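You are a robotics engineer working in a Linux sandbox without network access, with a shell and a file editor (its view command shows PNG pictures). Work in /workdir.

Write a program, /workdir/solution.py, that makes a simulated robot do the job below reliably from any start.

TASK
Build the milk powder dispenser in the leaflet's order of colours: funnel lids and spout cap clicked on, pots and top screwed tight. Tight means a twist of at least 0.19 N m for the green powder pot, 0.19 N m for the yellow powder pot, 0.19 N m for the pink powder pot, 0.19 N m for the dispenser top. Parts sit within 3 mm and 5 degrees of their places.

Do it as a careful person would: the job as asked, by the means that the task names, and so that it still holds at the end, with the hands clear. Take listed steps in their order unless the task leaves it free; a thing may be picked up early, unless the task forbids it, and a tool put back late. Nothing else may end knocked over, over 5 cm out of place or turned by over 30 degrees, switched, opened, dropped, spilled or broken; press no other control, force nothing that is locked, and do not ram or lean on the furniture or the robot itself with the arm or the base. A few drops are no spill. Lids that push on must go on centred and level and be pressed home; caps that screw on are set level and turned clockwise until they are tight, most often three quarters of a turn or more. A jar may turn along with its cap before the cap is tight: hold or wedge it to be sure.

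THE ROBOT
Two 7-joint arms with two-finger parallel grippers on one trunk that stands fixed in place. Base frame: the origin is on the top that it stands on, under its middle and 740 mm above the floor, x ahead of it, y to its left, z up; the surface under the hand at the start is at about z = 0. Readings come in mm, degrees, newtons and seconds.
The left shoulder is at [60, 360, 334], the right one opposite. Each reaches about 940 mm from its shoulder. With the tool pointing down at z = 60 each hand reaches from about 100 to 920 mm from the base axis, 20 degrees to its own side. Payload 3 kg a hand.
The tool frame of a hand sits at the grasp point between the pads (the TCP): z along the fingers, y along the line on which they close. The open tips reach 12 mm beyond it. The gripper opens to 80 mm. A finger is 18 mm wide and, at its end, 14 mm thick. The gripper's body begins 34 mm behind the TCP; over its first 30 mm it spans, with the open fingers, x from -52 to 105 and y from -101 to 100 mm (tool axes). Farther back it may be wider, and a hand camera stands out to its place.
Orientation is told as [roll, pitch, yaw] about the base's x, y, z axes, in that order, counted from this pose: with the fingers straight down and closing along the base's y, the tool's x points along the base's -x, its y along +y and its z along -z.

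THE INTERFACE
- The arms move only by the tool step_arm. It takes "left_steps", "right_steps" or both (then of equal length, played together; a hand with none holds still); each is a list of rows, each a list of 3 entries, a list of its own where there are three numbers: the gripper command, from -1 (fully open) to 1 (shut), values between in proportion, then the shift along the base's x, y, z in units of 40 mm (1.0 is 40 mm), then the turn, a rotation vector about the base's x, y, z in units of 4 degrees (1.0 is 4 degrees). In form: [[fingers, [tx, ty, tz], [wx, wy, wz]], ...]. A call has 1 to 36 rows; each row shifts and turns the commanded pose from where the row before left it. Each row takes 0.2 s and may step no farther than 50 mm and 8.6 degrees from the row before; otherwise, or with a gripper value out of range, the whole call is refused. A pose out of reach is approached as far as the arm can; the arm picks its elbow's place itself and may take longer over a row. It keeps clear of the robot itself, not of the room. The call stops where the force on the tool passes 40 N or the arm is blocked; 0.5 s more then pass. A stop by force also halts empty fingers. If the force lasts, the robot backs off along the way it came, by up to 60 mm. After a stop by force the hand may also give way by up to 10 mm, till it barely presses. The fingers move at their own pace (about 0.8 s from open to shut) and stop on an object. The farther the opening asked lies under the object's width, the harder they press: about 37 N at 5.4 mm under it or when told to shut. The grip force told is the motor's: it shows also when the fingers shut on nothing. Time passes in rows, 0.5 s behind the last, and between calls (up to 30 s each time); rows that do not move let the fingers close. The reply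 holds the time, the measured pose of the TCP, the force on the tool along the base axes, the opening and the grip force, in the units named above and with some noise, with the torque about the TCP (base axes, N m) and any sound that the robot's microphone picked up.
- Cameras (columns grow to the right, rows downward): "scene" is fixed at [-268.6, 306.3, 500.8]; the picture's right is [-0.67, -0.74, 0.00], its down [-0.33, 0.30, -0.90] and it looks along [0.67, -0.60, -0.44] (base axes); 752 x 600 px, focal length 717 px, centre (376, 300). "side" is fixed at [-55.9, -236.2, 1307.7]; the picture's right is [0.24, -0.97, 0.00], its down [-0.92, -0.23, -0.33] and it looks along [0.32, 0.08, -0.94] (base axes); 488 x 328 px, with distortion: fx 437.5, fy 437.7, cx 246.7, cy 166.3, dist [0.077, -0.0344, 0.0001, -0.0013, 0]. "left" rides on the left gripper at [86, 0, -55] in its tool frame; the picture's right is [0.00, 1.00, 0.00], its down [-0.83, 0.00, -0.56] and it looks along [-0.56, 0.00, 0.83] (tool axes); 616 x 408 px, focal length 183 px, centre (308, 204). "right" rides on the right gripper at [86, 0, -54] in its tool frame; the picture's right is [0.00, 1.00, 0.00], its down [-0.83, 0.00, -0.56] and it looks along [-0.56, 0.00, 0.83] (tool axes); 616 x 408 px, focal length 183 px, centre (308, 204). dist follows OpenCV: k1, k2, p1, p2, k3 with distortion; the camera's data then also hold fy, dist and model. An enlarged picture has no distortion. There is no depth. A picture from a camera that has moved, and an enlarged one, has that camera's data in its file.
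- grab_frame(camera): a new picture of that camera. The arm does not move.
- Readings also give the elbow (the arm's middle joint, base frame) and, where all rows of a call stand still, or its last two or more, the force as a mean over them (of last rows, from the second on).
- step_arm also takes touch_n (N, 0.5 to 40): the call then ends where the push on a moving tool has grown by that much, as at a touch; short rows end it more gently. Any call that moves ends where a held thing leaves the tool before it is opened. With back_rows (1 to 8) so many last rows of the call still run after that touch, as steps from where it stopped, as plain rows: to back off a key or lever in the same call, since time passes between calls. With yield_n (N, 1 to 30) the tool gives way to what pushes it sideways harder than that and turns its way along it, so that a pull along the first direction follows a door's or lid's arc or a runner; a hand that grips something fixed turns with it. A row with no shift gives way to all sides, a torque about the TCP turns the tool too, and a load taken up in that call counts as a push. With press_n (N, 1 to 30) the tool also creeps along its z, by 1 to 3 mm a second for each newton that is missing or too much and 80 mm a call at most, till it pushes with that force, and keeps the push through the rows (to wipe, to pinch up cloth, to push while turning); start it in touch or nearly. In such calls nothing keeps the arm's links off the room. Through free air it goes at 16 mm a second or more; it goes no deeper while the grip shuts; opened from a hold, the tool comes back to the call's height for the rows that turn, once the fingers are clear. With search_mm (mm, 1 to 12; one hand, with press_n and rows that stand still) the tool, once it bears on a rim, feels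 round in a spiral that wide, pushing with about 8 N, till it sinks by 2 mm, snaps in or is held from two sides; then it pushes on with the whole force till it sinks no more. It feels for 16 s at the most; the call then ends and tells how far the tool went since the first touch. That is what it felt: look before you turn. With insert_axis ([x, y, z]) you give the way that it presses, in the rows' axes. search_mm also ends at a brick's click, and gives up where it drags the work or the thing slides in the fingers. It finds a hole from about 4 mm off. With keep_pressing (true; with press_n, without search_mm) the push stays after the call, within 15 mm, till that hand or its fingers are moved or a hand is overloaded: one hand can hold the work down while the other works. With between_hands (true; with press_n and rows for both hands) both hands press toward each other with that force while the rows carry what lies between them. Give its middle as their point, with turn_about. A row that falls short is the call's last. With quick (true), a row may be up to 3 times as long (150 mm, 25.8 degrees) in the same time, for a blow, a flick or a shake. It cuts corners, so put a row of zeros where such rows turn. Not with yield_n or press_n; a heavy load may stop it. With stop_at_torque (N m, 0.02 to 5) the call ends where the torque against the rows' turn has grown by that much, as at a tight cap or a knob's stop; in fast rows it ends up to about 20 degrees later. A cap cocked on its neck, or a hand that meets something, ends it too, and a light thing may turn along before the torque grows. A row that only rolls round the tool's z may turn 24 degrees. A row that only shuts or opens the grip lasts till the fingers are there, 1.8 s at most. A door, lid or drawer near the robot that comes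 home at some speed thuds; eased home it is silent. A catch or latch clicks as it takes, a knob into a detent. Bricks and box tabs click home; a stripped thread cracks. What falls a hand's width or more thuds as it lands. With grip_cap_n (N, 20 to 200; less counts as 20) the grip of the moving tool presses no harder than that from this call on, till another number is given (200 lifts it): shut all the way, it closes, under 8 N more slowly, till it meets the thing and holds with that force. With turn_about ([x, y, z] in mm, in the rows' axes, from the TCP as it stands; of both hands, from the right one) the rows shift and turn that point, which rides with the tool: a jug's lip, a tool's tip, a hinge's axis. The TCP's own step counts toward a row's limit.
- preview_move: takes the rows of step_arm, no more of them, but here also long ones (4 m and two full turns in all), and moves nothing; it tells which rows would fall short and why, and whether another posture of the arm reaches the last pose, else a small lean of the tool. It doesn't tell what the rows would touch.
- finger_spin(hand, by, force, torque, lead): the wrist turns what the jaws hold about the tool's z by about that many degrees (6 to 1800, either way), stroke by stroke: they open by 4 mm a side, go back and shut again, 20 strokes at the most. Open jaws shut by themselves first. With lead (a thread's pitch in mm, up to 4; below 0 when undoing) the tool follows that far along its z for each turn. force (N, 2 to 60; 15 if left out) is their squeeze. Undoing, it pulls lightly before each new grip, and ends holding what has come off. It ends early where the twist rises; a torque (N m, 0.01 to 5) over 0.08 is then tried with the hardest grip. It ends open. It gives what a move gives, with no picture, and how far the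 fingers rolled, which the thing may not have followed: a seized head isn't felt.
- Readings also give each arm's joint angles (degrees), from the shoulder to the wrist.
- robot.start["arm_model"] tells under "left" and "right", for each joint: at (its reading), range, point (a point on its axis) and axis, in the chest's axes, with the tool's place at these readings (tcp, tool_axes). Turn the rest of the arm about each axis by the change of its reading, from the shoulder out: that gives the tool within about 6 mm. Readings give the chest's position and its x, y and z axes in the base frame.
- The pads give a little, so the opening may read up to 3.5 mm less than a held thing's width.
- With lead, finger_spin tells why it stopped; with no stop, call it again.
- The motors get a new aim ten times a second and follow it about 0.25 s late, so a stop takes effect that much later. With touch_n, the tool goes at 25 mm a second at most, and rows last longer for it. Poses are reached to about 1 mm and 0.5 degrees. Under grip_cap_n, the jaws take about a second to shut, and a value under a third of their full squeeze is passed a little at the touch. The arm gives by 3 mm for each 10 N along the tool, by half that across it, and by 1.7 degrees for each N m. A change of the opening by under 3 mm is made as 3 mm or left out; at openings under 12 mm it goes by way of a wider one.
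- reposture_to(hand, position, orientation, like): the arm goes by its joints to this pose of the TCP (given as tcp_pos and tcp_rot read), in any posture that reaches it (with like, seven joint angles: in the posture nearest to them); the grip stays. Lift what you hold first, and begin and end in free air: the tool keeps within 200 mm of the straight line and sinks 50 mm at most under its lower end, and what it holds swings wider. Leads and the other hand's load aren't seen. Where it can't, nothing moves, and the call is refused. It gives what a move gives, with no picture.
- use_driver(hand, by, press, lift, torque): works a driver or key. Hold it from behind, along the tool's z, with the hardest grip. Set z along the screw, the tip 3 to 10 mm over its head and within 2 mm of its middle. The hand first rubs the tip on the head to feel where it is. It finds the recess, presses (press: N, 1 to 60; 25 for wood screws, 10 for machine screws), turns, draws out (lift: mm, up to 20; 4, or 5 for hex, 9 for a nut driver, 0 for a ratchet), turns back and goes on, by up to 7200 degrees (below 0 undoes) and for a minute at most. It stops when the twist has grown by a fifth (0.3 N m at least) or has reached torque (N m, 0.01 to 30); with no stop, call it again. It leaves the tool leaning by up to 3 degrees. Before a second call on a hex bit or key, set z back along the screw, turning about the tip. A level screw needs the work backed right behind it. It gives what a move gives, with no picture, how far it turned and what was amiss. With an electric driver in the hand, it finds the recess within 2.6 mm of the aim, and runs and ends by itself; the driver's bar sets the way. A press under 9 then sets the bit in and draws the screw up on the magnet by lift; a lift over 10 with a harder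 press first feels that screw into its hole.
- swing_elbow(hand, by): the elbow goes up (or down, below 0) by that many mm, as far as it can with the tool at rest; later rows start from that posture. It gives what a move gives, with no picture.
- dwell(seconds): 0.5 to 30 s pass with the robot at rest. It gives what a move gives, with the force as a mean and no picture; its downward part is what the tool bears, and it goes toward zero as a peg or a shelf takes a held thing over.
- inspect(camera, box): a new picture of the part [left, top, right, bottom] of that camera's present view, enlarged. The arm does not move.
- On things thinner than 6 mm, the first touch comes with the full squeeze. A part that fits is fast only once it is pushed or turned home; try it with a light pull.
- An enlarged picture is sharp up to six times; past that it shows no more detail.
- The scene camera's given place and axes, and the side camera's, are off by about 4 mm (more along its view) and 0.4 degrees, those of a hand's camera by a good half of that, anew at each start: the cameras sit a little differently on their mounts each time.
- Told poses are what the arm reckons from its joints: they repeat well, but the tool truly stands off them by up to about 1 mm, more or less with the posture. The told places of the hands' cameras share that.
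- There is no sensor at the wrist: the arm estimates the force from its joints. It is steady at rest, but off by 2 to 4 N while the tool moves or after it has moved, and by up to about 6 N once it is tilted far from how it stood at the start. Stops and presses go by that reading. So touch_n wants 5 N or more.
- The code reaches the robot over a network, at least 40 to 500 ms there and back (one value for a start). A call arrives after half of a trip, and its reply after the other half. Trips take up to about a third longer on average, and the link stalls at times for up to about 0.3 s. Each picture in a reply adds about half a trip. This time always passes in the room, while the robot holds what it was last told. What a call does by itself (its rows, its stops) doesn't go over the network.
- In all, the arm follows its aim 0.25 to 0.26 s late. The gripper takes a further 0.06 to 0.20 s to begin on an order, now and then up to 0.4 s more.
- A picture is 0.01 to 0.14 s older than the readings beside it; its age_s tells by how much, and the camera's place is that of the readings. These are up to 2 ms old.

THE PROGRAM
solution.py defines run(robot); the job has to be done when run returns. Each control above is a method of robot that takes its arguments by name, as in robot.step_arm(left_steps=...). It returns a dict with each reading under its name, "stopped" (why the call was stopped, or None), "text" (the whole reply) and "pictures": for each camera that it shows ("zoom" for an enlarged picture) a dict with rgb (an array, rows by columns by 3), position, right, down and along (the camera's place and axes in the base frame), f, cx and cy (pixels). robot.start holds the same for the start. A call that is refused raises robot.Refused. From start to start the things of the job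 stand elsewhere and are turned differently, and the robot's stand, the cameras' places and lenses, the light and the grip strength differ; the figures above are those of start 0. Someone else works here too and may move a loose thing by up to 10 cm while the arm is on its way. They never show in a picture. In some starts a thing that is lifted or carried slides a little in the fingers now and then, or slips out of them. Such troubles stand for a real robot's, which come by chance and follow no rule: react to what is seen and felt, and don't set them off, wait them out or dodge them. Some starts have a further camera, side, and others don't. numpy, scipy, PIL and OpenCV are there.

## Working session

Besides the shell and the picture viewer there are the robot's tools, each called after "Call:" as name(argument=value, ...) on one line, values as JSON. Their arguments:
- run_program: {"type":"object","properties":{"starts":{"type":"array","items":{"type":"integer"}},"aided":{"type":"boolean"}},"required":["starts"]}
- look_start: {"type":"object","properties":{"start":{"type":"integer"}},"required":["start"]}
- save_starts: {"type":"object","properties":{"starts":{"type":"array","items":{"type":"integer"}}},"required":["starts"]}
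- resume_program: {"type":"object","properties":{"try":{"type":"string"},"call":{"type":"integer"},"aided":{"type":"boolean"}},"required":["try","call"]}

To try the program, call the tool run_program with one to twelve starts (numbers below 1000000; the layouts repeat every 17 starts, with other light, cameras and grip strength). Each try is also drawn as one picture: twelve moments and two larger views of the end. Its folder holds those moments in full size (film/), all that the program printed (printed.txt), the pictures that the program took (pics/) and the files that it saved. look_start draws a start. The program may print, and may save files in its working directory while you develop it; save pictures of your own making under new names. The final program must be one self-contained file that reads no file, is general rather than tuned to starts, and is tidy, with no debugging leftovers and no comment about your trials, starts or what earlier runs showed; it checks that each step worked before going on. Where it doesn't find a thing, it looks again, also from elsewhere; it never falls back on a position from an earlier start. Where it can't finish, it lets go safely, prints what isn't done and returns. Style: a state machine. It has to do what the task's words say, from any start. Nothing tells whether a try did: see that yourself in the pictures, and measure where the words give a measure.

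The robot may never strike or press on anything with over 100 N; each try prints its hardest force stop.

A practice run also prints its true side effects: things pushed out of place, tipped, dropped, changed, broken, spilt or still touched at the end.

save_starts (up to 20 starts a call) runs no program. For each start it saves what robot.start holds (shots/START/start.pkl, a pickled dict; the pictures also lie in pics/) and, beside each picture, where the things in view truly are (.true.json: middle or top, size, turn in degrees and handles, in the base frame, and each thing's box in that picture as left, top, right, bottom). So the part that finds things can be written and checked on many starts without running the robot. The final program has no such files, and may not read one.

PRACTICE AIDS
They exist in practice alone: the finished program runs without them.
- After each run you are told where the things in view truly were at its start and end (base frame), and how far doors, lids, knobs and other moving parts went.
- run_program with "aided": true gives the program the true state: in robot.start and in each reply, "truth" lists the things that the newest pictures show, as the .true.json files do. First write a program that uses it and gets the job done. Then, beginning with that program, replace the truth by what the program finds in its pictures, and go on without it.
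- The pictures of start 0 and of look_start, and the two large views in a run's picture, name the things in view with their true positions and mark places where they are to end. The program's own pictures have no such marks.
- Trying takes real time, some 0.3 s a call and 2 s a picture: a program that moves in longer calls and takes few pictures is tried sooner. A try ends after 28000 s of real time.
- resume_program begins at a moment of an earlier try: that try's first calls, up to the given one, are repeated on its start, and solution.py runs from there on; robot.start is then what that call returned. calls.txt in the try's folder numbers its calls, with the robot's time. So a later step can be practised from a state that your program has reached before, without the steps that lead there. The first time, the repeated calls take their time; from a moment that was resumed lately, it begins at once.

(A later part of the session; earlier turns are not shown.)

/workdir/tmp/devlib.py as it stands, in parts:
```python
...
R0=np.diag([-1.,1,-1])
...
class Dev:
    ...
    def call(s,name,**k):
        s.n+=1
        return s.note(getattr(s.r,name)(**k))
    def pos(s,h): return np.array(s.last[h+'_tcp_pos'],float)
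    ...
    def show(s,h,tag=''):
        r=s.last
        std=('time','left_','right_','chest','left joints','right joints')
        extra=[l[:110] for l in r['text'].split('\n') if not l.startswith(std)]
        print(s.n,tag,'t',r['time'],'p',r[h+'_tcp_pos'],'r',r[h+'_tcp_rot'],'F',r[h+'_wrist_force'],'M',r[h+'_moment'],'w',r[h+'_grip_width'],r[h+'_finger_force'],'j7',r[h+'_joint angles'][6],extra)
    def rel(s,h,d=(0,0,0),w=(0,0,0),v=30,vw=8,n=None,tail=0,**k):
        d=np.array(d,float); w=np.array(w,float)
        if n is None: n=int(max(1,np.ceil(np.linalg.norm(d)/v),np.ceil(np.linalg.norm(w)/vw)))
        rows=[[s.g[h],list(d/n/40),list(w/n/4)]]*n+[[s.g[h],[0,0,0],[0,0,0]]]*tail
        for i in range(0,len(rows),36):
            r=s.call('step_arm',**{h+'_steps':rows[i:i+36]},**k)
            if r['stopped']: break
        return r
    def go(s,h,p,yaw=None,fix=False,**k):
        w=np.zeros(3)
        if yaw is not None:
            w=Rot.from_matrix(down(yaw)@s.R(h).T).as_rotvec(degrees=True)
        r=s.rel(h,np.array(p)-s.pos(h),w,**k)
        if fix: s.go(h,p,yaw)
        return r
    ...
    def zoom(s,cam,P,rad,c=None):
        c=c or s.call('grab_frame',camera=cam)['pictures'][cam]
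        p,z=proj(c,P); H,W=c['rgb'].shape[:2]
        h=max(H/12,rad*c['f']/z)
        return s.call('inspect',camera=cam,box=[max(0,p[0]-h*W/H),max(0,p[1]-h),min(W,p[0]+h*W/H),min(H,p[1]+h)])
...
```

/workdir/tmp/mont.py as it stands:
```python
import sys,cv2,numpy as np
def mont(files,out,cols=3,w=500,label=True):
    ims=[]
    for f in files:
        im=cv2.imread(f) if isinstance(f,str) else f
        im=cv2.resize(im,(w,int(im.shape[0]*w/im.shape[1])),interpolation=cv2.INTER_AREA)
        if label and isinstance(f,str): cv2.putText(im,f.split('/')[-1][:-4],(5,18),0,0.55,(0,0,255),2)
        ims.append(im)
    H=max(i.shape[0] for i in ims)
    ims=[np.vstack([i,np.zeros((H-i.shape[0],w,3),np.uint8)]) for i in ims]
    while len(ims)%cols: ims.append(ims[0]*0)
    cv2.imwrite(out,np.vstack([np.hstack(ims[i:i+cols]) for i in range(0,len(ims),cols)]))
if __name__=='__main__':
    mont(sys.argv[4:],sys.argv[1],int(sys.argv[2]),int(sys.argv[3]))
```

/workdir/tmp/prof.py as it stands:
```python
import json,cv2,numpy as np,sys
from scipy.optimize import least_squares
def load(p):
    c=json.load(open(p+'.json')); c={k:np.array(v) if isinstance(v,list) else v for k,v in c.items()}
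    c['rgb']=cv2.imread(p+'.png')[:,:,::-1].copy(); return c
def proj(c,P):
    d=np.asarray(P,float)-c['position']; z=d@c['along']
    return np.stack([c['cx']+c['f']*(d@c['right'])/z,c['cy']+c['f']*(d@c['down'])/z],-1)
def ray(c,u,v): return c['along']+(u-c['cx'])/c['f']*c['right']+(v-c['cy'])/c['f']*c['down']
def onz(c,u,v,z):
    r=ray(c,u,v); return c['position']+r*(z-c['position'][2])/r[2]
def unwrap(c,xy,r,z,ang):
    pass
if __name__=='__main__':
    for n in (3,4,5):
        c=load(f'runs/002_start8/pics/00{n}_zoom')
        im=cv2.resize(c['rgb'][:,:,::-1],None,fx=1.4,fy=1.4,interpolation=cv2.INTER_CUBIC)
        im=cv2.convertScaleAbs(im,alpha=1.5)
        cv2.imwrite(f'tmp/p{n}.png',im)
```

```bash
cd /workdir && cat > tmp/kin.py <<'E'
import numpy as np
def _rot(a,i,j):
    a=np.radians(np.asarray(a,float)); R=np.zeros(a.shape+(3,3)); R[...,3-i-j,3-i-j]=1
    R[...,i,i]=R[...,j,j]=np.cos(a); R[...,j,i]=np.sin(a); R[...,i,j]=-np.sin(a); return R
def rx(a): return _rot(a,1,2)
def ry(a): return _rot(a,2,0)
def rz(a): return _rot(a,0,1)
def wrap(a): return (np.asarray(a)+180)%360-180
DH=[(0,0,0),(0,0,-90),(0,316,90),(82.5,0,90),(-82.5,384,-90),(0,0,90),(88,0,90)]
LO=np.array([-164,-99,-164,6,-164,-33,-209.]); HI=np.array([164,99,164,174,164,179,119.])
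SH={'left':np.array([60,360,334.]),'right':np.array([60,-360,334.])}
def sign(h):
    m=1 if h=='right' else -1
    return np.array([m,1,m,-1,m,-1,m])
OFF=np.array([0,0,0,0,0,180,180.])
def fk(h,J):
    q=np.asarray(J,float)*sign(h)+OFF
    R=np.broadcast_to(np.eye(3),q.shape[:-1]+(3,3)); p=np.broadcast_to(SH[h],q.shape[:-1]+(3,))
    Rs,ps=[R],[p]
    for i,(a,d,al) in enumerate(DH):
        p=p+a*R[...,:,0]; R=R@rx(al)@rz(q[...,i]); p=p+d*R[...,:,2]
        Rs.append(R); ps.append(p)
    Rs.append(R); ps.append(p+207*R[...,:,2])
    return np.stack(Rs,-3),np.stack(ps,-2)
def ik(h,p,R,j7):
    j7=np.asarray(j7,float); s=sign(h)
    R6=R@rz(-(j7*s[6]+180))@rx(-90)
    D=SH[h]-(p-207*R[...,:,2]-88*R6[...,:,0])
    a=np.array([-82.5,-316]); b=np.array([-82.5,384]); la,lb=np.hypot(*a),np.hypot(*b)
    with np.errstate(invalid='ignore'):
        q4=np.degrees(np.arctan2(a[1],a[0])+2*np.pi-np.arctan2(b[1],b[0])-0)
        q4=np.degrees(np.arccos((la*la+lb*lb-(D*D).sum(-1))/(2*la*lb)))
        t=np.radians(wrap(np.degrees(np.arctan2(b[1],b[0]))-q4))
        Dx=la*np.cos(t)-b[0]; Dy=la*np.sin(t)-b[1]
        q4=wrap(np.degrees(np.arctan2(a[1],a[0])-t))
        D6=np.einsum('...ji,...j->...i',R6,D)
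        s5=np.degrees(np.arcsin(D6[...,2]/Dx))
    out=[]
    for q5 in (s5,wrap(180-s5)):
        q6=np.degrees(np.arctan2(Dy,Dx*np.cos(np.radians(q5)))-np.arctan2(D6[...,1],D6[...,0]))
        M=rx(90)@rz(q4)@rx(-90)@rz(q5)@rx(90)@rz(q6)
        R3=R6@np.swapaxes(M,-1,-2)
        q2=np.degrees(np.arccos(np.clip(R3[...,2,2],-1,1)))
        q1=np.degrees(np.arctan2(R3[...,1,2],R3[...,0,2])); q3=np.degrees(np.arctan2(R3[...,2,1],-R3[...,2,0]))
        for k in (0,1):
            q=np.stack([wrap(q1+180*k),q2*(1-2*k),wrap(q3+180*k),q4,q5,q6,0*q4],-1)
            J=(q-OFF)*s; J[...,5]=wrap(J[...,5]-73)+73; J[...,6]=j7
            out.append(J)
    J=np.stack(out,-2)
    return J,np.minimum(J-LO,HI-J).min(-1)
E
cat > tmp/t_kin.py <<'E'
import sys,pickle; sys.path.insert(0,'tmp')
from kin import *
for i in (0,5,8):
    s=pickle.load(open(f'shots/{i}/start.pkl','rb'))
    for h in SH:
        J=np.array(s[h+'_joint angles']); R,p=fk(h,J)
        print(h,(p[-1]-s[h+'_tcp_pos']).round(1),(R[-1]-np.diag([-1,1,-1])).round(3).ravel().max(),(p[4]-s[h+'_elbow']).round(1))
        Js,m=ik(h,p[-1],R[-1],J[6]); k=np.nanargmin(np.abs(Js-J).max(-1)); print('  ',k,(Js[k]-J).round(2),m.round(0))
E
python3 tmp/t_kin.py
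```

```text
left [-0.6 -0.3 -0.2] 0.001 [ 0.  -0.2  0.3]
   0 [-0. -0.  0.  0. -0.  0.  0.] [ 77. -15. -21. -21.]
right [ 0.1 -0.1  0.1] 0.001 [-0.5  0.3  0.2]
   1 [ 0.  0. -0.  0. -0. -0.  0.] [-13.  18. -55. -55.]
left [-0.3 -0.4  0.4] 0.001 [-0.2  0.4  0. ]
   0 [ 0. -0. -0. -0.  0.  0.  0.] [ 64. -10. -27. -27.]
right [-0.3 -0.2  0.2] -0.0 [ 0.3  0.4 -0. ]
   1 [ 0. -0.  0.  0. -0.  0.  0.] [-15.  20. -35. -35.]
left [-0.2 -0.4 -0.4] 0.001 [0.1 0.1 0.4]
   1 [-0.  0.  0.  0.  0. -0.  0.] [-10.  47. -38. -38.]
right [ 0.1 -0.4  0.6] 0.001 [-0.6 -0.1 -0.7]
   1 [ 0. -0. -0.  0. -0. -0.  0.] [-13.  42. -35. -35.]
```

```bash
cd /workdir && cat > tmp/e5.py <<'E'
def run(robot):
    d=Dev(robot); h='right'; sc=robot.start['pictures']['scene']; log=[]
    d.rel('left',[-40,40,200])
    def L(tag):
        log.append((tag,h,d.last[h+'_joint angles'],d.pos(h),d.last[h+'_tcp_rot']))
    P=np.array([400,-420,170.])
    v=P-sc['position']; az=np.degrees(np.arctan2(v[1],v[0]))
    shots=[]
    for yaw,w in ((az-90,80),(az,80),(az-180,58)):
        d.g[h]=1-w/40
        d.go(h,P,yaw,fix=True); r=d.zoom('scene',P+[0,0,90],150,sc); shots.append((r['pictures']['zoom'],d.last[h+'_joint angles'],d.pos(h),d.R(h)))
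    d.g[h]=-1
    d.go(h,P,0); L('s')
    for i in range(4): d.rel(h,n=5); L('still')
    for i in range(4): d.rel(h,w=[0,0,40],vw=20); L('roll')
    for i in range(3): d.rel(h,n=5); L('still')
    for i in range(4): d.rel(h,[0,0,30]); L('up')
    for i in range(6): d.rel(h,[-15,45,0],v=50); L('left')
    for i in range(4): d.rel(h,[0,0,-40],v=50); L('down')
    for i in range(6): d.rel(h,w=[0,0,-40],vw=8); L('roll')
    J=d.last[h+'_joint angles']
    Js,m=ik(h,d.pos(h),d.R(h),np.arange(-200,115,5.))
    Js=Js[m>5]; k=np.argmin(np.abs(Js[:,4]-45)+np.abs(Js[:,0]-J[0])*.2); print('like',Js[k].round(1),J)
    r=d.call('reposture_to',hand=h,position=list(d.pos(h)),orientation=list(d.last[h+'_tcp_rot']),like=list(Js[k])); d.show(h,'repost'); L('rep')
    for i in range(2): d.rel(h,n=5); L('still')
    for i in range(4): d.rel(h,[0,0,20]); L('up')
    for i in range(4): d.rel(h,[0,0,-5]); L('down')
    pickle.dump((shots,log),open('log.pkl','wb'))
E
cat tmp/devlib.py tmp/kin.py tmp/e5.py > solution.py
```

```text
(no output)
```

Call:
run_program(starts=[13], aided=true)

```text
start 13: the program ran to its end; ended at 70 s after 53 calls; force stops 0; side effects: none; picture: runs/008_start13/film.png
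truly, at the start (base frame, mm): blue powder pot middle [261.0, -145.0, 26.0], turned 72.0 degrees; blue funnel lid middle [144.0, -191.0, 12.0], turned 83.0 degrees; green powder pot middle [381.0, -297.0, 26.0], turned 51.0 degrees; green funnel lid middle [305.0, -6.0, 12.0], turned -179.0 degrees; yellow powder pot middle [100.0, 83.0, 26.0], turned -154.0 degrees; yellow funnel lid middle [217.0, 70.0, 12.0], turned -60.0 degrees; pink powder pot middle [594.0, -471.0, 26.0], turned -54.0 degrees; pink funnel lid middle [496.0, -367.0, 12.0], turned -33.0 degrees; spout cap middle [232.0, -251.0, 6.0], turned -48.0 degrees; dispenser top middle [37.0, 158.0, 14.0], turned -15.0 degrees; dispenser leaflet middle [496.0, 60.0, 133.0], turned -48.0 degrees
truly, at the end (base frame, mm): blue powder pot middle [261.0, -145.0, 26.0], turned 72.0 degrees; blue funnel lid middle [144.0, -191.0, 12.0], turned 83.0 degrees; green powder pot middle [381.0, -297.0, 26.0], turned 51.0 degrees; green funnel lid middle [305.0, -6.0, 12.0], turned -179.0 degrees; yellow powder pot middle [100.0, 83.0, 26.0], turned -154.0 degrees; yellow funnel lid middle [217.0, 70.0, 12.0], turned -60.0 degrees; pink powder pot middle [594.0, -471.0, 26.0], turned -54.0 degrees; pink funnel lid middle [496.0, -367.0, 12.0], turned -33.0 degrees; spout cap middle [232.0, -251.0, 6.0], turned -48.0 degrees; dispenser top middle [37.0, 158.0, 14.0], turned -15.0 degrees; dispenser leaflet middle [496.0, 60.0, 133.0], turned -48.0 degrees
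like [-15.2 -22.7  66.7 166.6  44.   30.5  90. ] [-14.4, -22.2, 65.6, 166.8, 42.9, 30.2, 90.8]
43 repost t 59.5 p [309.9, -150.9, 129.6] r [-0.2, -0.2, -79.9] F [-0.3, -0.3, 0.0] M [-0.1, -0.14, -0.01] w 79.9 0.0 j7 90.5 []
```

```bash
cd /workdir && cat > tmp/t_hand.py <<'E'
import sys,pickle,glob,cv2; sys.path.insert(0,'tmp')
from kin import *
from prof import proj
from mont import mont
run=sorted(glob.glob('runs/*'))[-1]
shots,log=pickle.load(open(glob.glob(run+'/**/log.pkl',recursive=True)[0],'rb'))
for t,h,J,p,r in log: print(t,np.array(J),p.round(0),r[2])
ims=[]
for k,(c,J,p,R) in enumerate(shots):
    ax=R[:,0] if k==0 else R[:,1]
    s=2.2; u,v=np.meshgrid(np.arange(-140,140,1/s),np.arange(-260,30,1/s))
    P=p+u[...,None]*ax+v[...,None]*R[:,2]; m=proj(c,P).astype(np.float32)
    im=cv2.remap(c['rgb'][:,:,::-1],m[...,0],m[...,1],cv2.INTER_LINEAR).copy()
    for a in range(-140,141,20):
        cv2.line(im,(int((a+140)*s),0),(int((a+140)*s),999),(0,0,255) if a==0 else (0,200,255),1); cv2.putText(im,str(a),(int((a+140)*s)+1,630),0,.38,(255,255,255))
    for a in range(-260,31,20):
        cv2.line(im,(0,int((a+260)*s)),(999,int((a+260)*s)),(0,0,255) if a==0 else (0,200,255),1); cv2.putText(im,str(a),(0,int((a+260)*s)-2),0,.4,(255,255,255))
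    ims.append(im)
cv2.imwrite('tmp/m.png',np.hstack(ims))
E
python3 tmp/t_hand.py
```

```text
s [-20.  -17.5  11.4 165.4   6.5  31.8 -14.5] [ 400. -420.  170.] -0.1
still [-19.9 -17.5  11.4 165.5   6.5  31.8 -14.6] [ 400. -420.  170.] 0.0
still [-19.9 -17.5  11.4 165.5   6.5  31.8 -14.6] [ 400. -420.  170.] 0.0
still [-19.9 -17.5  11.4 165.5   6.5  31.8 -14.6] [ 400. -420.  170.] 0.0
still [-19.9 -17.5  11.4 165.5   6.5  31.8 -14.6] [ 400. -420.  170.] 0.0
roll [-13.1 -17.2   3.6 165.5   2.2  31.7 -52. ] [ 400. -420.  170.] 40.4
roll [ -6.5 -17.2  -4.1 165.4  -2.1  31.8 -89.2] [ 400. -420.  170.] 80.6
roll [ 1.000e-01 -1.740e+01 -1.160e+01  1.654e+02 -6.500e+00  3.200e+01
 -1.260e+02] [ 400. -420.  170.] 120.6
roll [   4.8  -17.7  -17.1  165.2   -9.6   32.1 -163.9] [ 400. -421.  170.] 160.4
still [   4.7  -17.6  -17.   165.2   -9.6   32.1 -163.4] [ 401. -421.  170.] 160.0
still [   4.7  -17.6  -17.   165.2   -9.6   32.1 -163.4] [ 401. -421.  170.] 160.0
still [   4.7  -17.6  -17.   165.2   -9.6   32.1 -163.4] [ 401. -421.  170.] 160.0
up [   4.2  -23.3  -16.3  164.1  -10.2   38.8 -162.8] [ 400. -421.  200.] 160.0
up [   4.1  -28.1  -15.7  162.4  -10.4   45.2 -162.4] [ 400. -421.  231.] 160.0
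up [   4.2  -31.9  -15.1  160.2  -10.2   51.2 -162.2] [ 400. -421.  260.] 160.0
up [   4.4  -34.9  -14.5  157.4   -9.9   56.9 -162.1] [ 400. -421.  291.] 160.0
left [   6.2  -38.7   -9.   160.5   -6.9   58.  -157.1] [ 385. -376.  291.] 159.9
left [  10.1  -41.8   -4.7  162.7   -3.9   59.  -151.3] [ 370. -331.  290.] 159.9
left [ 1.450e+01 -4.320e+01 -1.000e-01  1.637e+02 -4.000e-01  5.960e+01
 -1.453e+02] [ 355. -285.  290.] 159.9
left [  18.1  -43.3    5.3  163.6    3.9   59.7 -140. ] [ 340. -240.  290.] 159.9
left [  22.4  -41.9    9.6  162.5    7.2   59.3 -134.1] [ 325. -196.  290.] 159.9
left [  26.1  -39.    14.1  160.3   10.1   58.4 -128.2] [ 310. -150.  290.] 160.0
down [  25.3  -35.    16.   163.8   11.8   50.7 -129. ] [ 310. -150.  250.] 160.0
down [  25.5  -29.3   16.7  166.7   12.1   42.3 -128.9] [ 310. -151.  211.] 160.0
down [  25.3  -21.8   17.6  168.6   12.    32.9 -128.4] [ 310. -151.  171.] 160.0
down [  24.1  -12.6   18.8  169.3   10.5   23.  -127.2] [ 310. -151.  130.] 160.0
roll [ 18.7 -13.   25.2 169.2  14.2  23.2 -89.4] [ 310. -151.  130.] 119.6
roll [ 10.6 -13.7  34.7 168.8  19.9  23.8 -53.5] [ 311. -151.  130.] 79.8
roll [  5.1 -14.8  41.5 168.7  24.4  24.5 -16.4] [ 310. -151.  130.] 39.6
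roll [ -0.8 -16.1  48.6 168.2  28.9  25.5  20.2] [ 311. -151.  130.] -0.1
roll [ -8.6 -18.9  58.4 167.5  36.5  27.4  55.4] [ 311. -151.  130.] -40.3
roll [-14.4 -22.2  65.6 166.8  42.9  30.2  90.8] [ 310. -151.  130.] -80.1
rep [-14.4 -22.1  65.6 166.8  42.9  30.1  90.5] [ 310. -151.  130.] -79.9
still [-14.4 -22.1  65.6 166.8  42.9  30.1  90.5] [ 310. -151.  130.] -79.9
still [-14.4 -22.1  65.6 166.8  42.9  30.1  90.5] [ 310. -151.  130.] -79.9
up [-10.7 -27.6  61.3 166.4  43.4  36.1  89.9] [ 311. -151.  149.] -79.8
up [ -8.  -32.6  57.6 166.   43.   41.8  89.9] [ 310. -151.  170.] -79.8
up [ -6.2 -37.   54.3 165.4  41.8  46.9  90.2] [ 310. -151.  190.] -79.9
up [ -5.  -40.7  51.4 164.5  40.4  51.6  90.5] [ 310. -151.  210.] -79.9
down [ -5.3 -39.6  52.2 164.7  40.7  50.4  90.5] [ 310. -151.  204.] -79.9
down [ -5.6 -38.7  52.8 164.8  40.9  49.3  90.5] [ 310. -151.  200.] -79.9
down [ -5.9 -37.6  53.6 165.1  41.2  48.   90.4] [ 310. -151.  195.] -79.9
down [ -6.2 -36.7  54.3 165.3  41.5  46.7  90.4] [ 310. -150.  190.] -79.9
```

View /workdir/tmp/m.png

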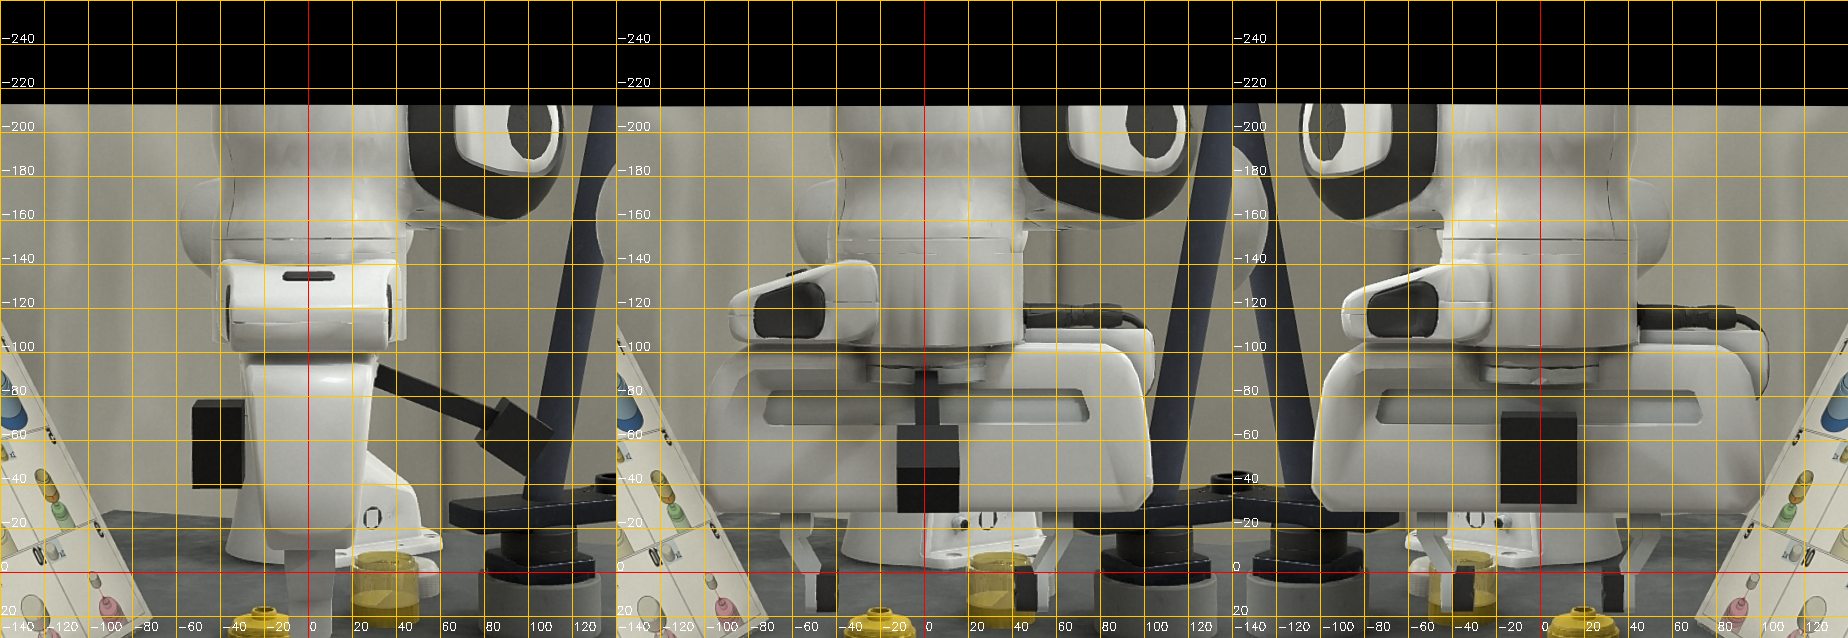

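```bash
cd /workdir && cat >> tmp/kin.py <<'E'
from scipy.spatial.transform import Rotation as Rot
def jac(h,J):
    R,p=fk(h,J); z=R[...,1:8,:,2]*sign(h)[:,None]
    return np.swapaxes(np.concatenate([np.cross(z,p[...,-1:,:]-p[...,1:8,:]),z*200],-1),-1,-2),R[...,-1,:,:],p[...,-1,:]
def track(h,J,p,R,n=20,W=np.ones(7)):
    J=np.array(J,float); _,R0,p0=jac(h,J); w=Rot.from_matrix(R@R0.T).as_rotvec()
    for t in list(np.arange(1,n+1)/n)+[1]:
        A,Rc,pc=jac(h,J)
        e=np.r_[p0+t*(p-p0)-pc,200*Rot.from_matrix(Rot.from_rotvec(w*t).as_matrix()@R0@Rc.T).as_rotvec()]
        J=J+np.degrees(W*(A.T@np.linalg.solve((A*W)@A.T,e)))
    return J
E
cat > tmp/t_trk.py <<'E'
import sys,pickle,glob,cv2; sys.path.insert(0,'tmp')
from kin import *
np.set_printoptions(suppress=True,linewidth=150)
shots,log=pickle.load(open(glob.glob('runs/008_start13/**/log.pkl',recursive=True)[0],'rb'))
for a,b in zip(log,log[1:]):
    if b[0] in('still','rep'): continue
    R,p=fk('right',b[2]); J=track('right',a[2],p[-1],R[-1])
    print(b[0],'dJ1 real %.1f model %.1f   dJ3 real %.1f model %.1f'%(b[2][0]-a[2][0],J[0]-a[2][0],b[2][2]-a[2][2],J[2]-a[2][2]))
E
python3 tmp/t_trk.py
cat > tmp/t_caps.py <<'E'
import sys,pickle,glob,cv2; sys.path.insert(0,'tmp')
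from kin import *
from mont import mont
LINKS=[(0,(0,0,-300),(0,0,-200),75),(0,(-90,0,-290),(-30,0,-250),65),(1,(0,0,-190),(0,0,-100),60),(1,(0,-70,0),(0,0,0),60),(1,(0,-50,-40),(0,0,-120),58),
(2,(0,0,0),(0,0,70),60),(2,(0,-40,50),(0,-120,0),58),(2,(0,-120,0),(0,-200,0),58),(3,(0,0,-120),(0,0,-70),58),(3,(0,0,-70),(82,50,0),56),(3,(82,0,0),(82,58,0),56),
(4,(0,0,0),(0,0,58),56),(4,(0,0,50),(-82,70,0),56),(4,(-82,70,0),(-82,125,0),56),(5,(0,0,-260),(0,0,-210),56),(5,(0,20,-200),(0,75,-130),40),(5,(0,80,-130),(0,88,0),36),(5,(0,0,0),(0,85,0),50),
(6,(0,0,-5),(88,0,0),48),(6,(88,40,0),(88,-50,0),46),(8,(0,0,-160),(0,0,-135),46)]
def pr(c,P):
    d=P-c['position']; z=d@c['along']; x=np.array([d@c['right'],d@c['down']])/z
    if 'dist' in c: r2=x@x; x=x*(1+c['dist'][0]*r2+c['dist'][1]*r2*r2)
    return x*c['f']+[c['cx'],c['cy']],z
MAST=[((0,0,10),(0,0,70),50),((-70,0,110),(55,0,110),35),((0,0,110),(-200,0,900),22)]
ims=[]
for i,cam in ((3,'scene'),(11,'scene'),(12,'scene'),(5,'side'),(9,'side'),(13,'side')):
    s=pickle.load(open(f'shots/{i}/start.pkl','rb')); c=s['pictures'][cam]; k=1 if cam=='scene' else 1.54
    im=cv2.resize(c['rgb'][:,:,::-1],None,fx=k,fy=k)
    caps=[(np.array(a,float),np.array(b,float),r) for a,b,r in MAST]
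    for h in SH:
        R,p=fk(h,s[h+'_joint angles'])
        caps+=[(p[f]+R[f]@a,p[f]+R[f]@b,r) for f,a,b,r in LINKS]
    for a,b,r in caps:
        m=np.zeros(im.shape[:2],np.uint8)
        for t in np.linspace(0,1,30):
            u,z=pr(c,a+t*(b-a))
            if z>100 and np.abs(u).max()<2000: cv2.circle(m,tuple(int(x*k) for x in u),int(k*r*c['f']/z),255,-1)
        cv2.drawContours(im,cv2.findContours(m,0,1)[0],-1,(0,0,255),1)
    ims.append(im)
mont(ims,'tmp/m.png',3,640)
E
python3 tmp/t_caps.py
```

```text
roll dJ1 real 6.8 model 6.3   dJ3 real -7.8 model -7.2
roll dJ1 real 6.6 model 6.1   dJ3 real -7.7 model -7.1
roll dJ1 real 6.6 model 6.1   dJ3 real -7.5 model -7.0
roll dJ1 real 4.7 model 6.2   dJ3 real -5.5 model -7.2
up dJ1 real -0.5 model -0.6   dJ3 real 0.7 model 0.9
up dJ1 real -0.1 model -0.3   dJ3 real 0.6 model 0.8
up dJ1 real 0.1 model -0.1   dJ3 real 0.6 model 0.8
up dJ1 real 0.2 model 0.0   dJ3 real 0.6 model 0.8
left dJ1 real 1.8 model 2.6   dJ3 real 5.5 model 4.7
left dJ1 real 3.9 model 3.5   dJ3 real 4.3 model 4.7
left dJ1 real 4.4 model 4.1   dJ3 real 4.6 model 4.9
left dJ1 real 3.6 model 4.2   dJ3 real 5.4 model 4.8
left dJ1 real 4.3 model 3.9   dJ3 real 4.3 model 4.7
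left dJ1 real 3.7 model 3.3   dJ3 real 4.5 model 4.9
down dJ1 real -0.8 model 0.2   dJ3 real 1.9 model 0.9
down dJ1 real 0.2 model -0.1   dJ3 real 0.7 model 1.1
down dJ1 real -0.2 model -0.5   dJ3 real 0.9 model 1.3
down dJ1 real -1.2 model -1.4   dJ3 real 1.2 model 1.4
roll dJ1 real -5.4 model -6.0   dJ3 real 6.4 model 7.2
roll dJ1 real -8.1 model -6.2   dJ3 real 9.5 model 7.2
roll dJ1 real -5.5 model -6.1   dJ3 real 6.8 model 7.6
roll dJ1 real -5.9 model -6.5   dJ3 real 7.1 model 7.9
roll dJ1 real -7.8 model -6.5   dJ3 real 9.8 model 8.2
roll dJ1 real -5.8 model -6.3   dJ3 real 7.2 model 7.9
up dJ1 real 3.7 model 3.6   dJ3 real -4.3 model -4.2
up dJ1 real 2.7 model 2.6   dJ3 real -3.7 model -3.6
up dJ1 real 1.8 model 1.7   dJ3 real -3.3 model -3.2
up dJ1 real 1.2 model 1.1   dJ3 real -2.9 model -2.8
down dJ1 real -0.3 model -0.3   dJ3 real 0.8 model 0.8
down dJ1 real -0.3 model -0.3   dJ3 real 0.6 model 0.6
down dJ1 real -0.3 model -0.3   dJ3 real 0.8 model 0.8
down dJ1 real -0.3 model -0.3   dJ3 real 0.7 model 0.7
```

View /workdir/tmp/m.png

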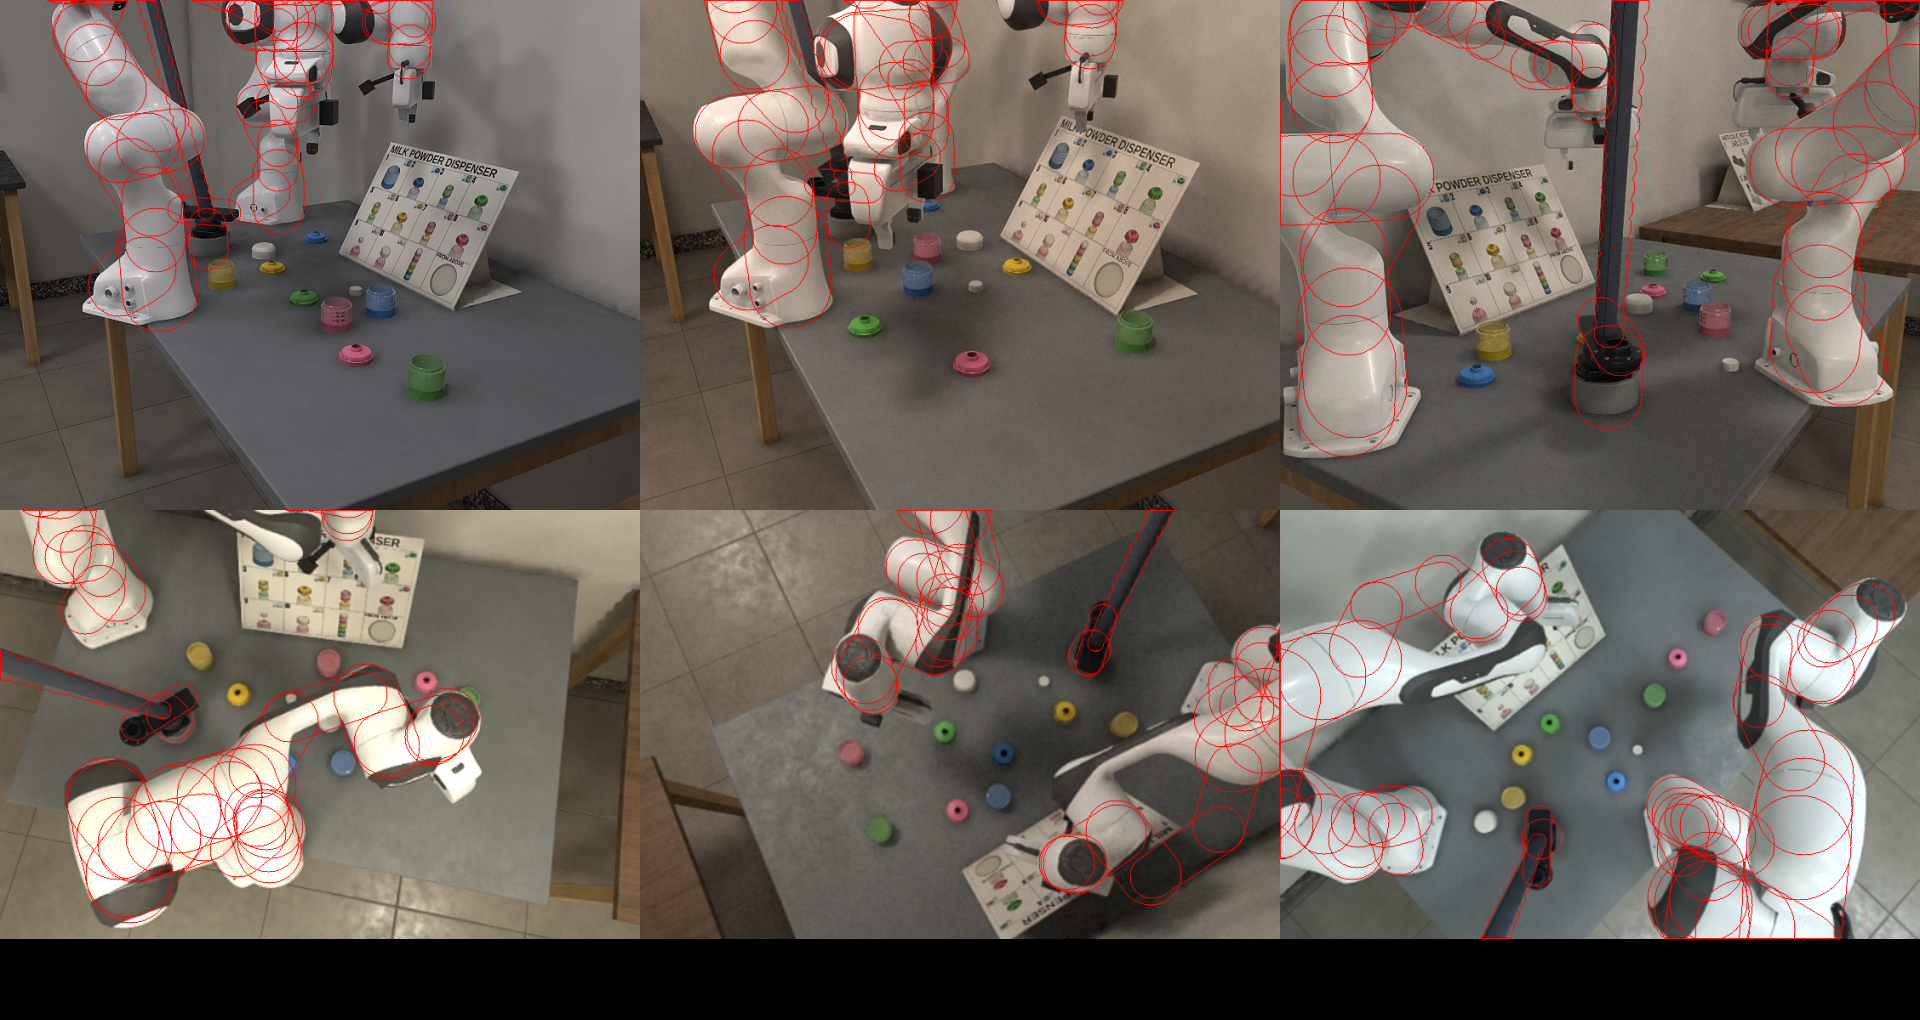

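```bash
cd /workdir && cat > tmp/t_geo.py <<'E'
import sys,pickle,glob,cv2,json; sys.path.insert(0,'tmp')
import numpy as np
from prof import load,proj,ray,onz
from scipy.optimize import least_squares
np.set_printoptions(suppress=True,precision=1)
c=load('runs/002_start8/pics/001_zoom')
y=np.radians(-47); u=np.array([np.cos(y),np.sin(y),0]); n=np.array([-u[1],u[0],0]); C=np.array([560,71,0.])
for name,px,su in (('TL',(190,10),-210),('TR',(698,105),210),('BL',(46,380),-210),('BR',(503,582),210),('foot',(674,487),210)):
    r=ray(c,*px); t=(su-(c['position']-C)@u)/(r@u); P=c['position']+t*r-C
    Q=onz(c,*px,0)-C
    print(name,np.array([P@u,P@n,P[2]]),'on table',np.array([Q@u,Q@n]))
# mast in the plane y=0, seen from the side
ims=[]
for i in (3,11,13,9):
    c=pickle.load(open(f'shots/{i}/start.pkl','rb'))['pictures']['scene']
    X,Z=np.meshgrid(np.arange(-180,120,1/1.3),np.arange(520,-20,-1/1.3)); m=proj(c,np.stack([X,0*X,Z],-1)).astype(np.float32)
    im=cv2.convertScaleAbs(cv2.remap(c['rgb'][:,:,::-1],m[...,0],m[...,1],1),alpha=1.6)
    for a in range(-150,120,50): cv2.line(im,(int((a+180)*1.3),0),(int((a+180)*1.3),999),(0,0,255) if a==0 else (0,200,255))
    for a in range(0,520,50): cv2.line(im,(0,int((520-a)*1.3)),(999,int((520-a)*1.3)),(0,0,255) if a==0 else (0,200,255))
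    ims.append(im)
top=np.hstack(ims); ims=[]
for i in (5,14,15,13):
    s=pickle.load(open(f'shots/{i}/start.pkl','rb')); c=s['pictures']['side']
    L=[t for t in json.load(open(f'shots/{i}/pics/000_side.true.json'))['things'] if 'leaflet' in t['name']][0]
    y=np.radians(L['yaw']); u=np.array([np.cos(y),np.sin(y),0]); n=np.array([-u[1],u[0],0]); C=np.array(L['centre'][:2]+[0.])
    U,N=np.meshgrid(np.arange(-780,780,4.),np.arange(400,-800,-4.)); P=C+U[...,None]*u+N[...,None]*n
    d=P-c['position']; x=np.stack([d@c['right'],d@c['down']],-1)/(d@c['along'])[...,None]; r2=(x*x).sum(-1,keepdims=True)
    m=(x*(1+.077*r2-.0344*r2*r2)*c['f']+[c['cx'],c['cy']]).astype(np.float32)
    im=cv2.remap(c['rgb'][:,:,::-1],m[...,0],m[...,1],1)
    for a in (0,100,200,300): cv2.line(im,(0,(400-a)//4),(999,(400-a)//4),(0,0,255) if a==0 else (0,200,255))
    ims.append(im)
cv2.imwrite('tmp/m.png',np.vstack([top,np.hstack(ims)]))
E
python3 tmp/t_geo.py
```

```text
TL [-210.   71.  260.] on table [-1224.   1098.1]
TR [210.   78.  258.5] on table [-306.8 1101. ]
BL [-210.   -82.    -5.5] on table [-200.2  -90.2]
BR [210.  -77.   -7.6] on table [216.9 -88.3]
foot [210.  126.1 -14.5] on table [223.1  98.9]Traceback (most recent call last):
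  File "/workdir/tmp/t_geo.py", line 32, in <module>
    cv2.imwrite('tmp/m.png',np.vstack([top,np.hstack(ims)]))
                            ~~~~~~~~~^^^^^^^^^^^^^^^^^^^^^^
    return _nx.concatenate(arrs, 0, dtype=dtype, casting=casting)
           ~~~~~~~~~~~~~~~^^^^^^^^^^^^^^^^^^^^^^^^^^^^^^^^^^^^^^^
ValueError: all the input array dimensions except for the concatenation axis must match exactly, but along dimension 1, the array at index 0 has size 1564 and the array at index 1 has size 1560
```

View /workdir/tmp/m.png

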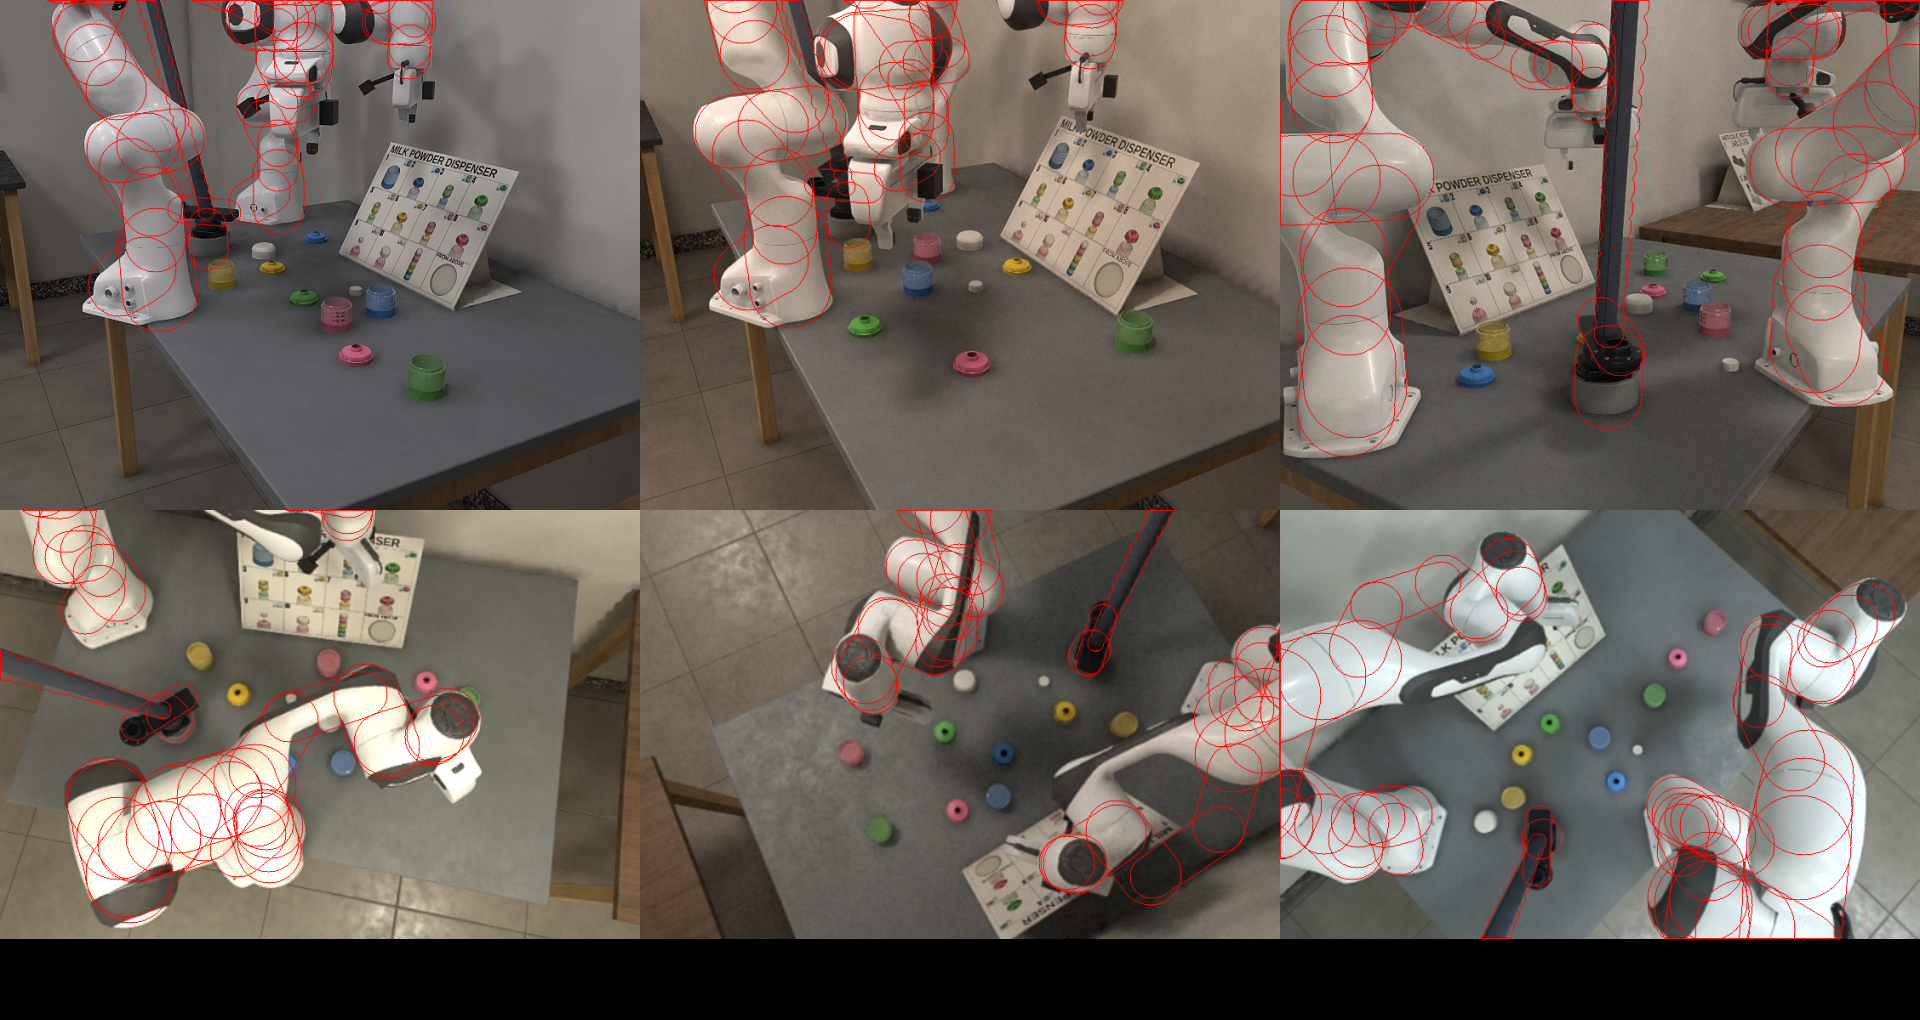

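```bash
cd /workdir && sed -i 's/np.vstack(\[top,np/np.vstack([top[:,:1560],np/' tmp/t_geo.py && python3 tmp/t_geo.py >/dev/null && echo ok
```

```text
ok
```

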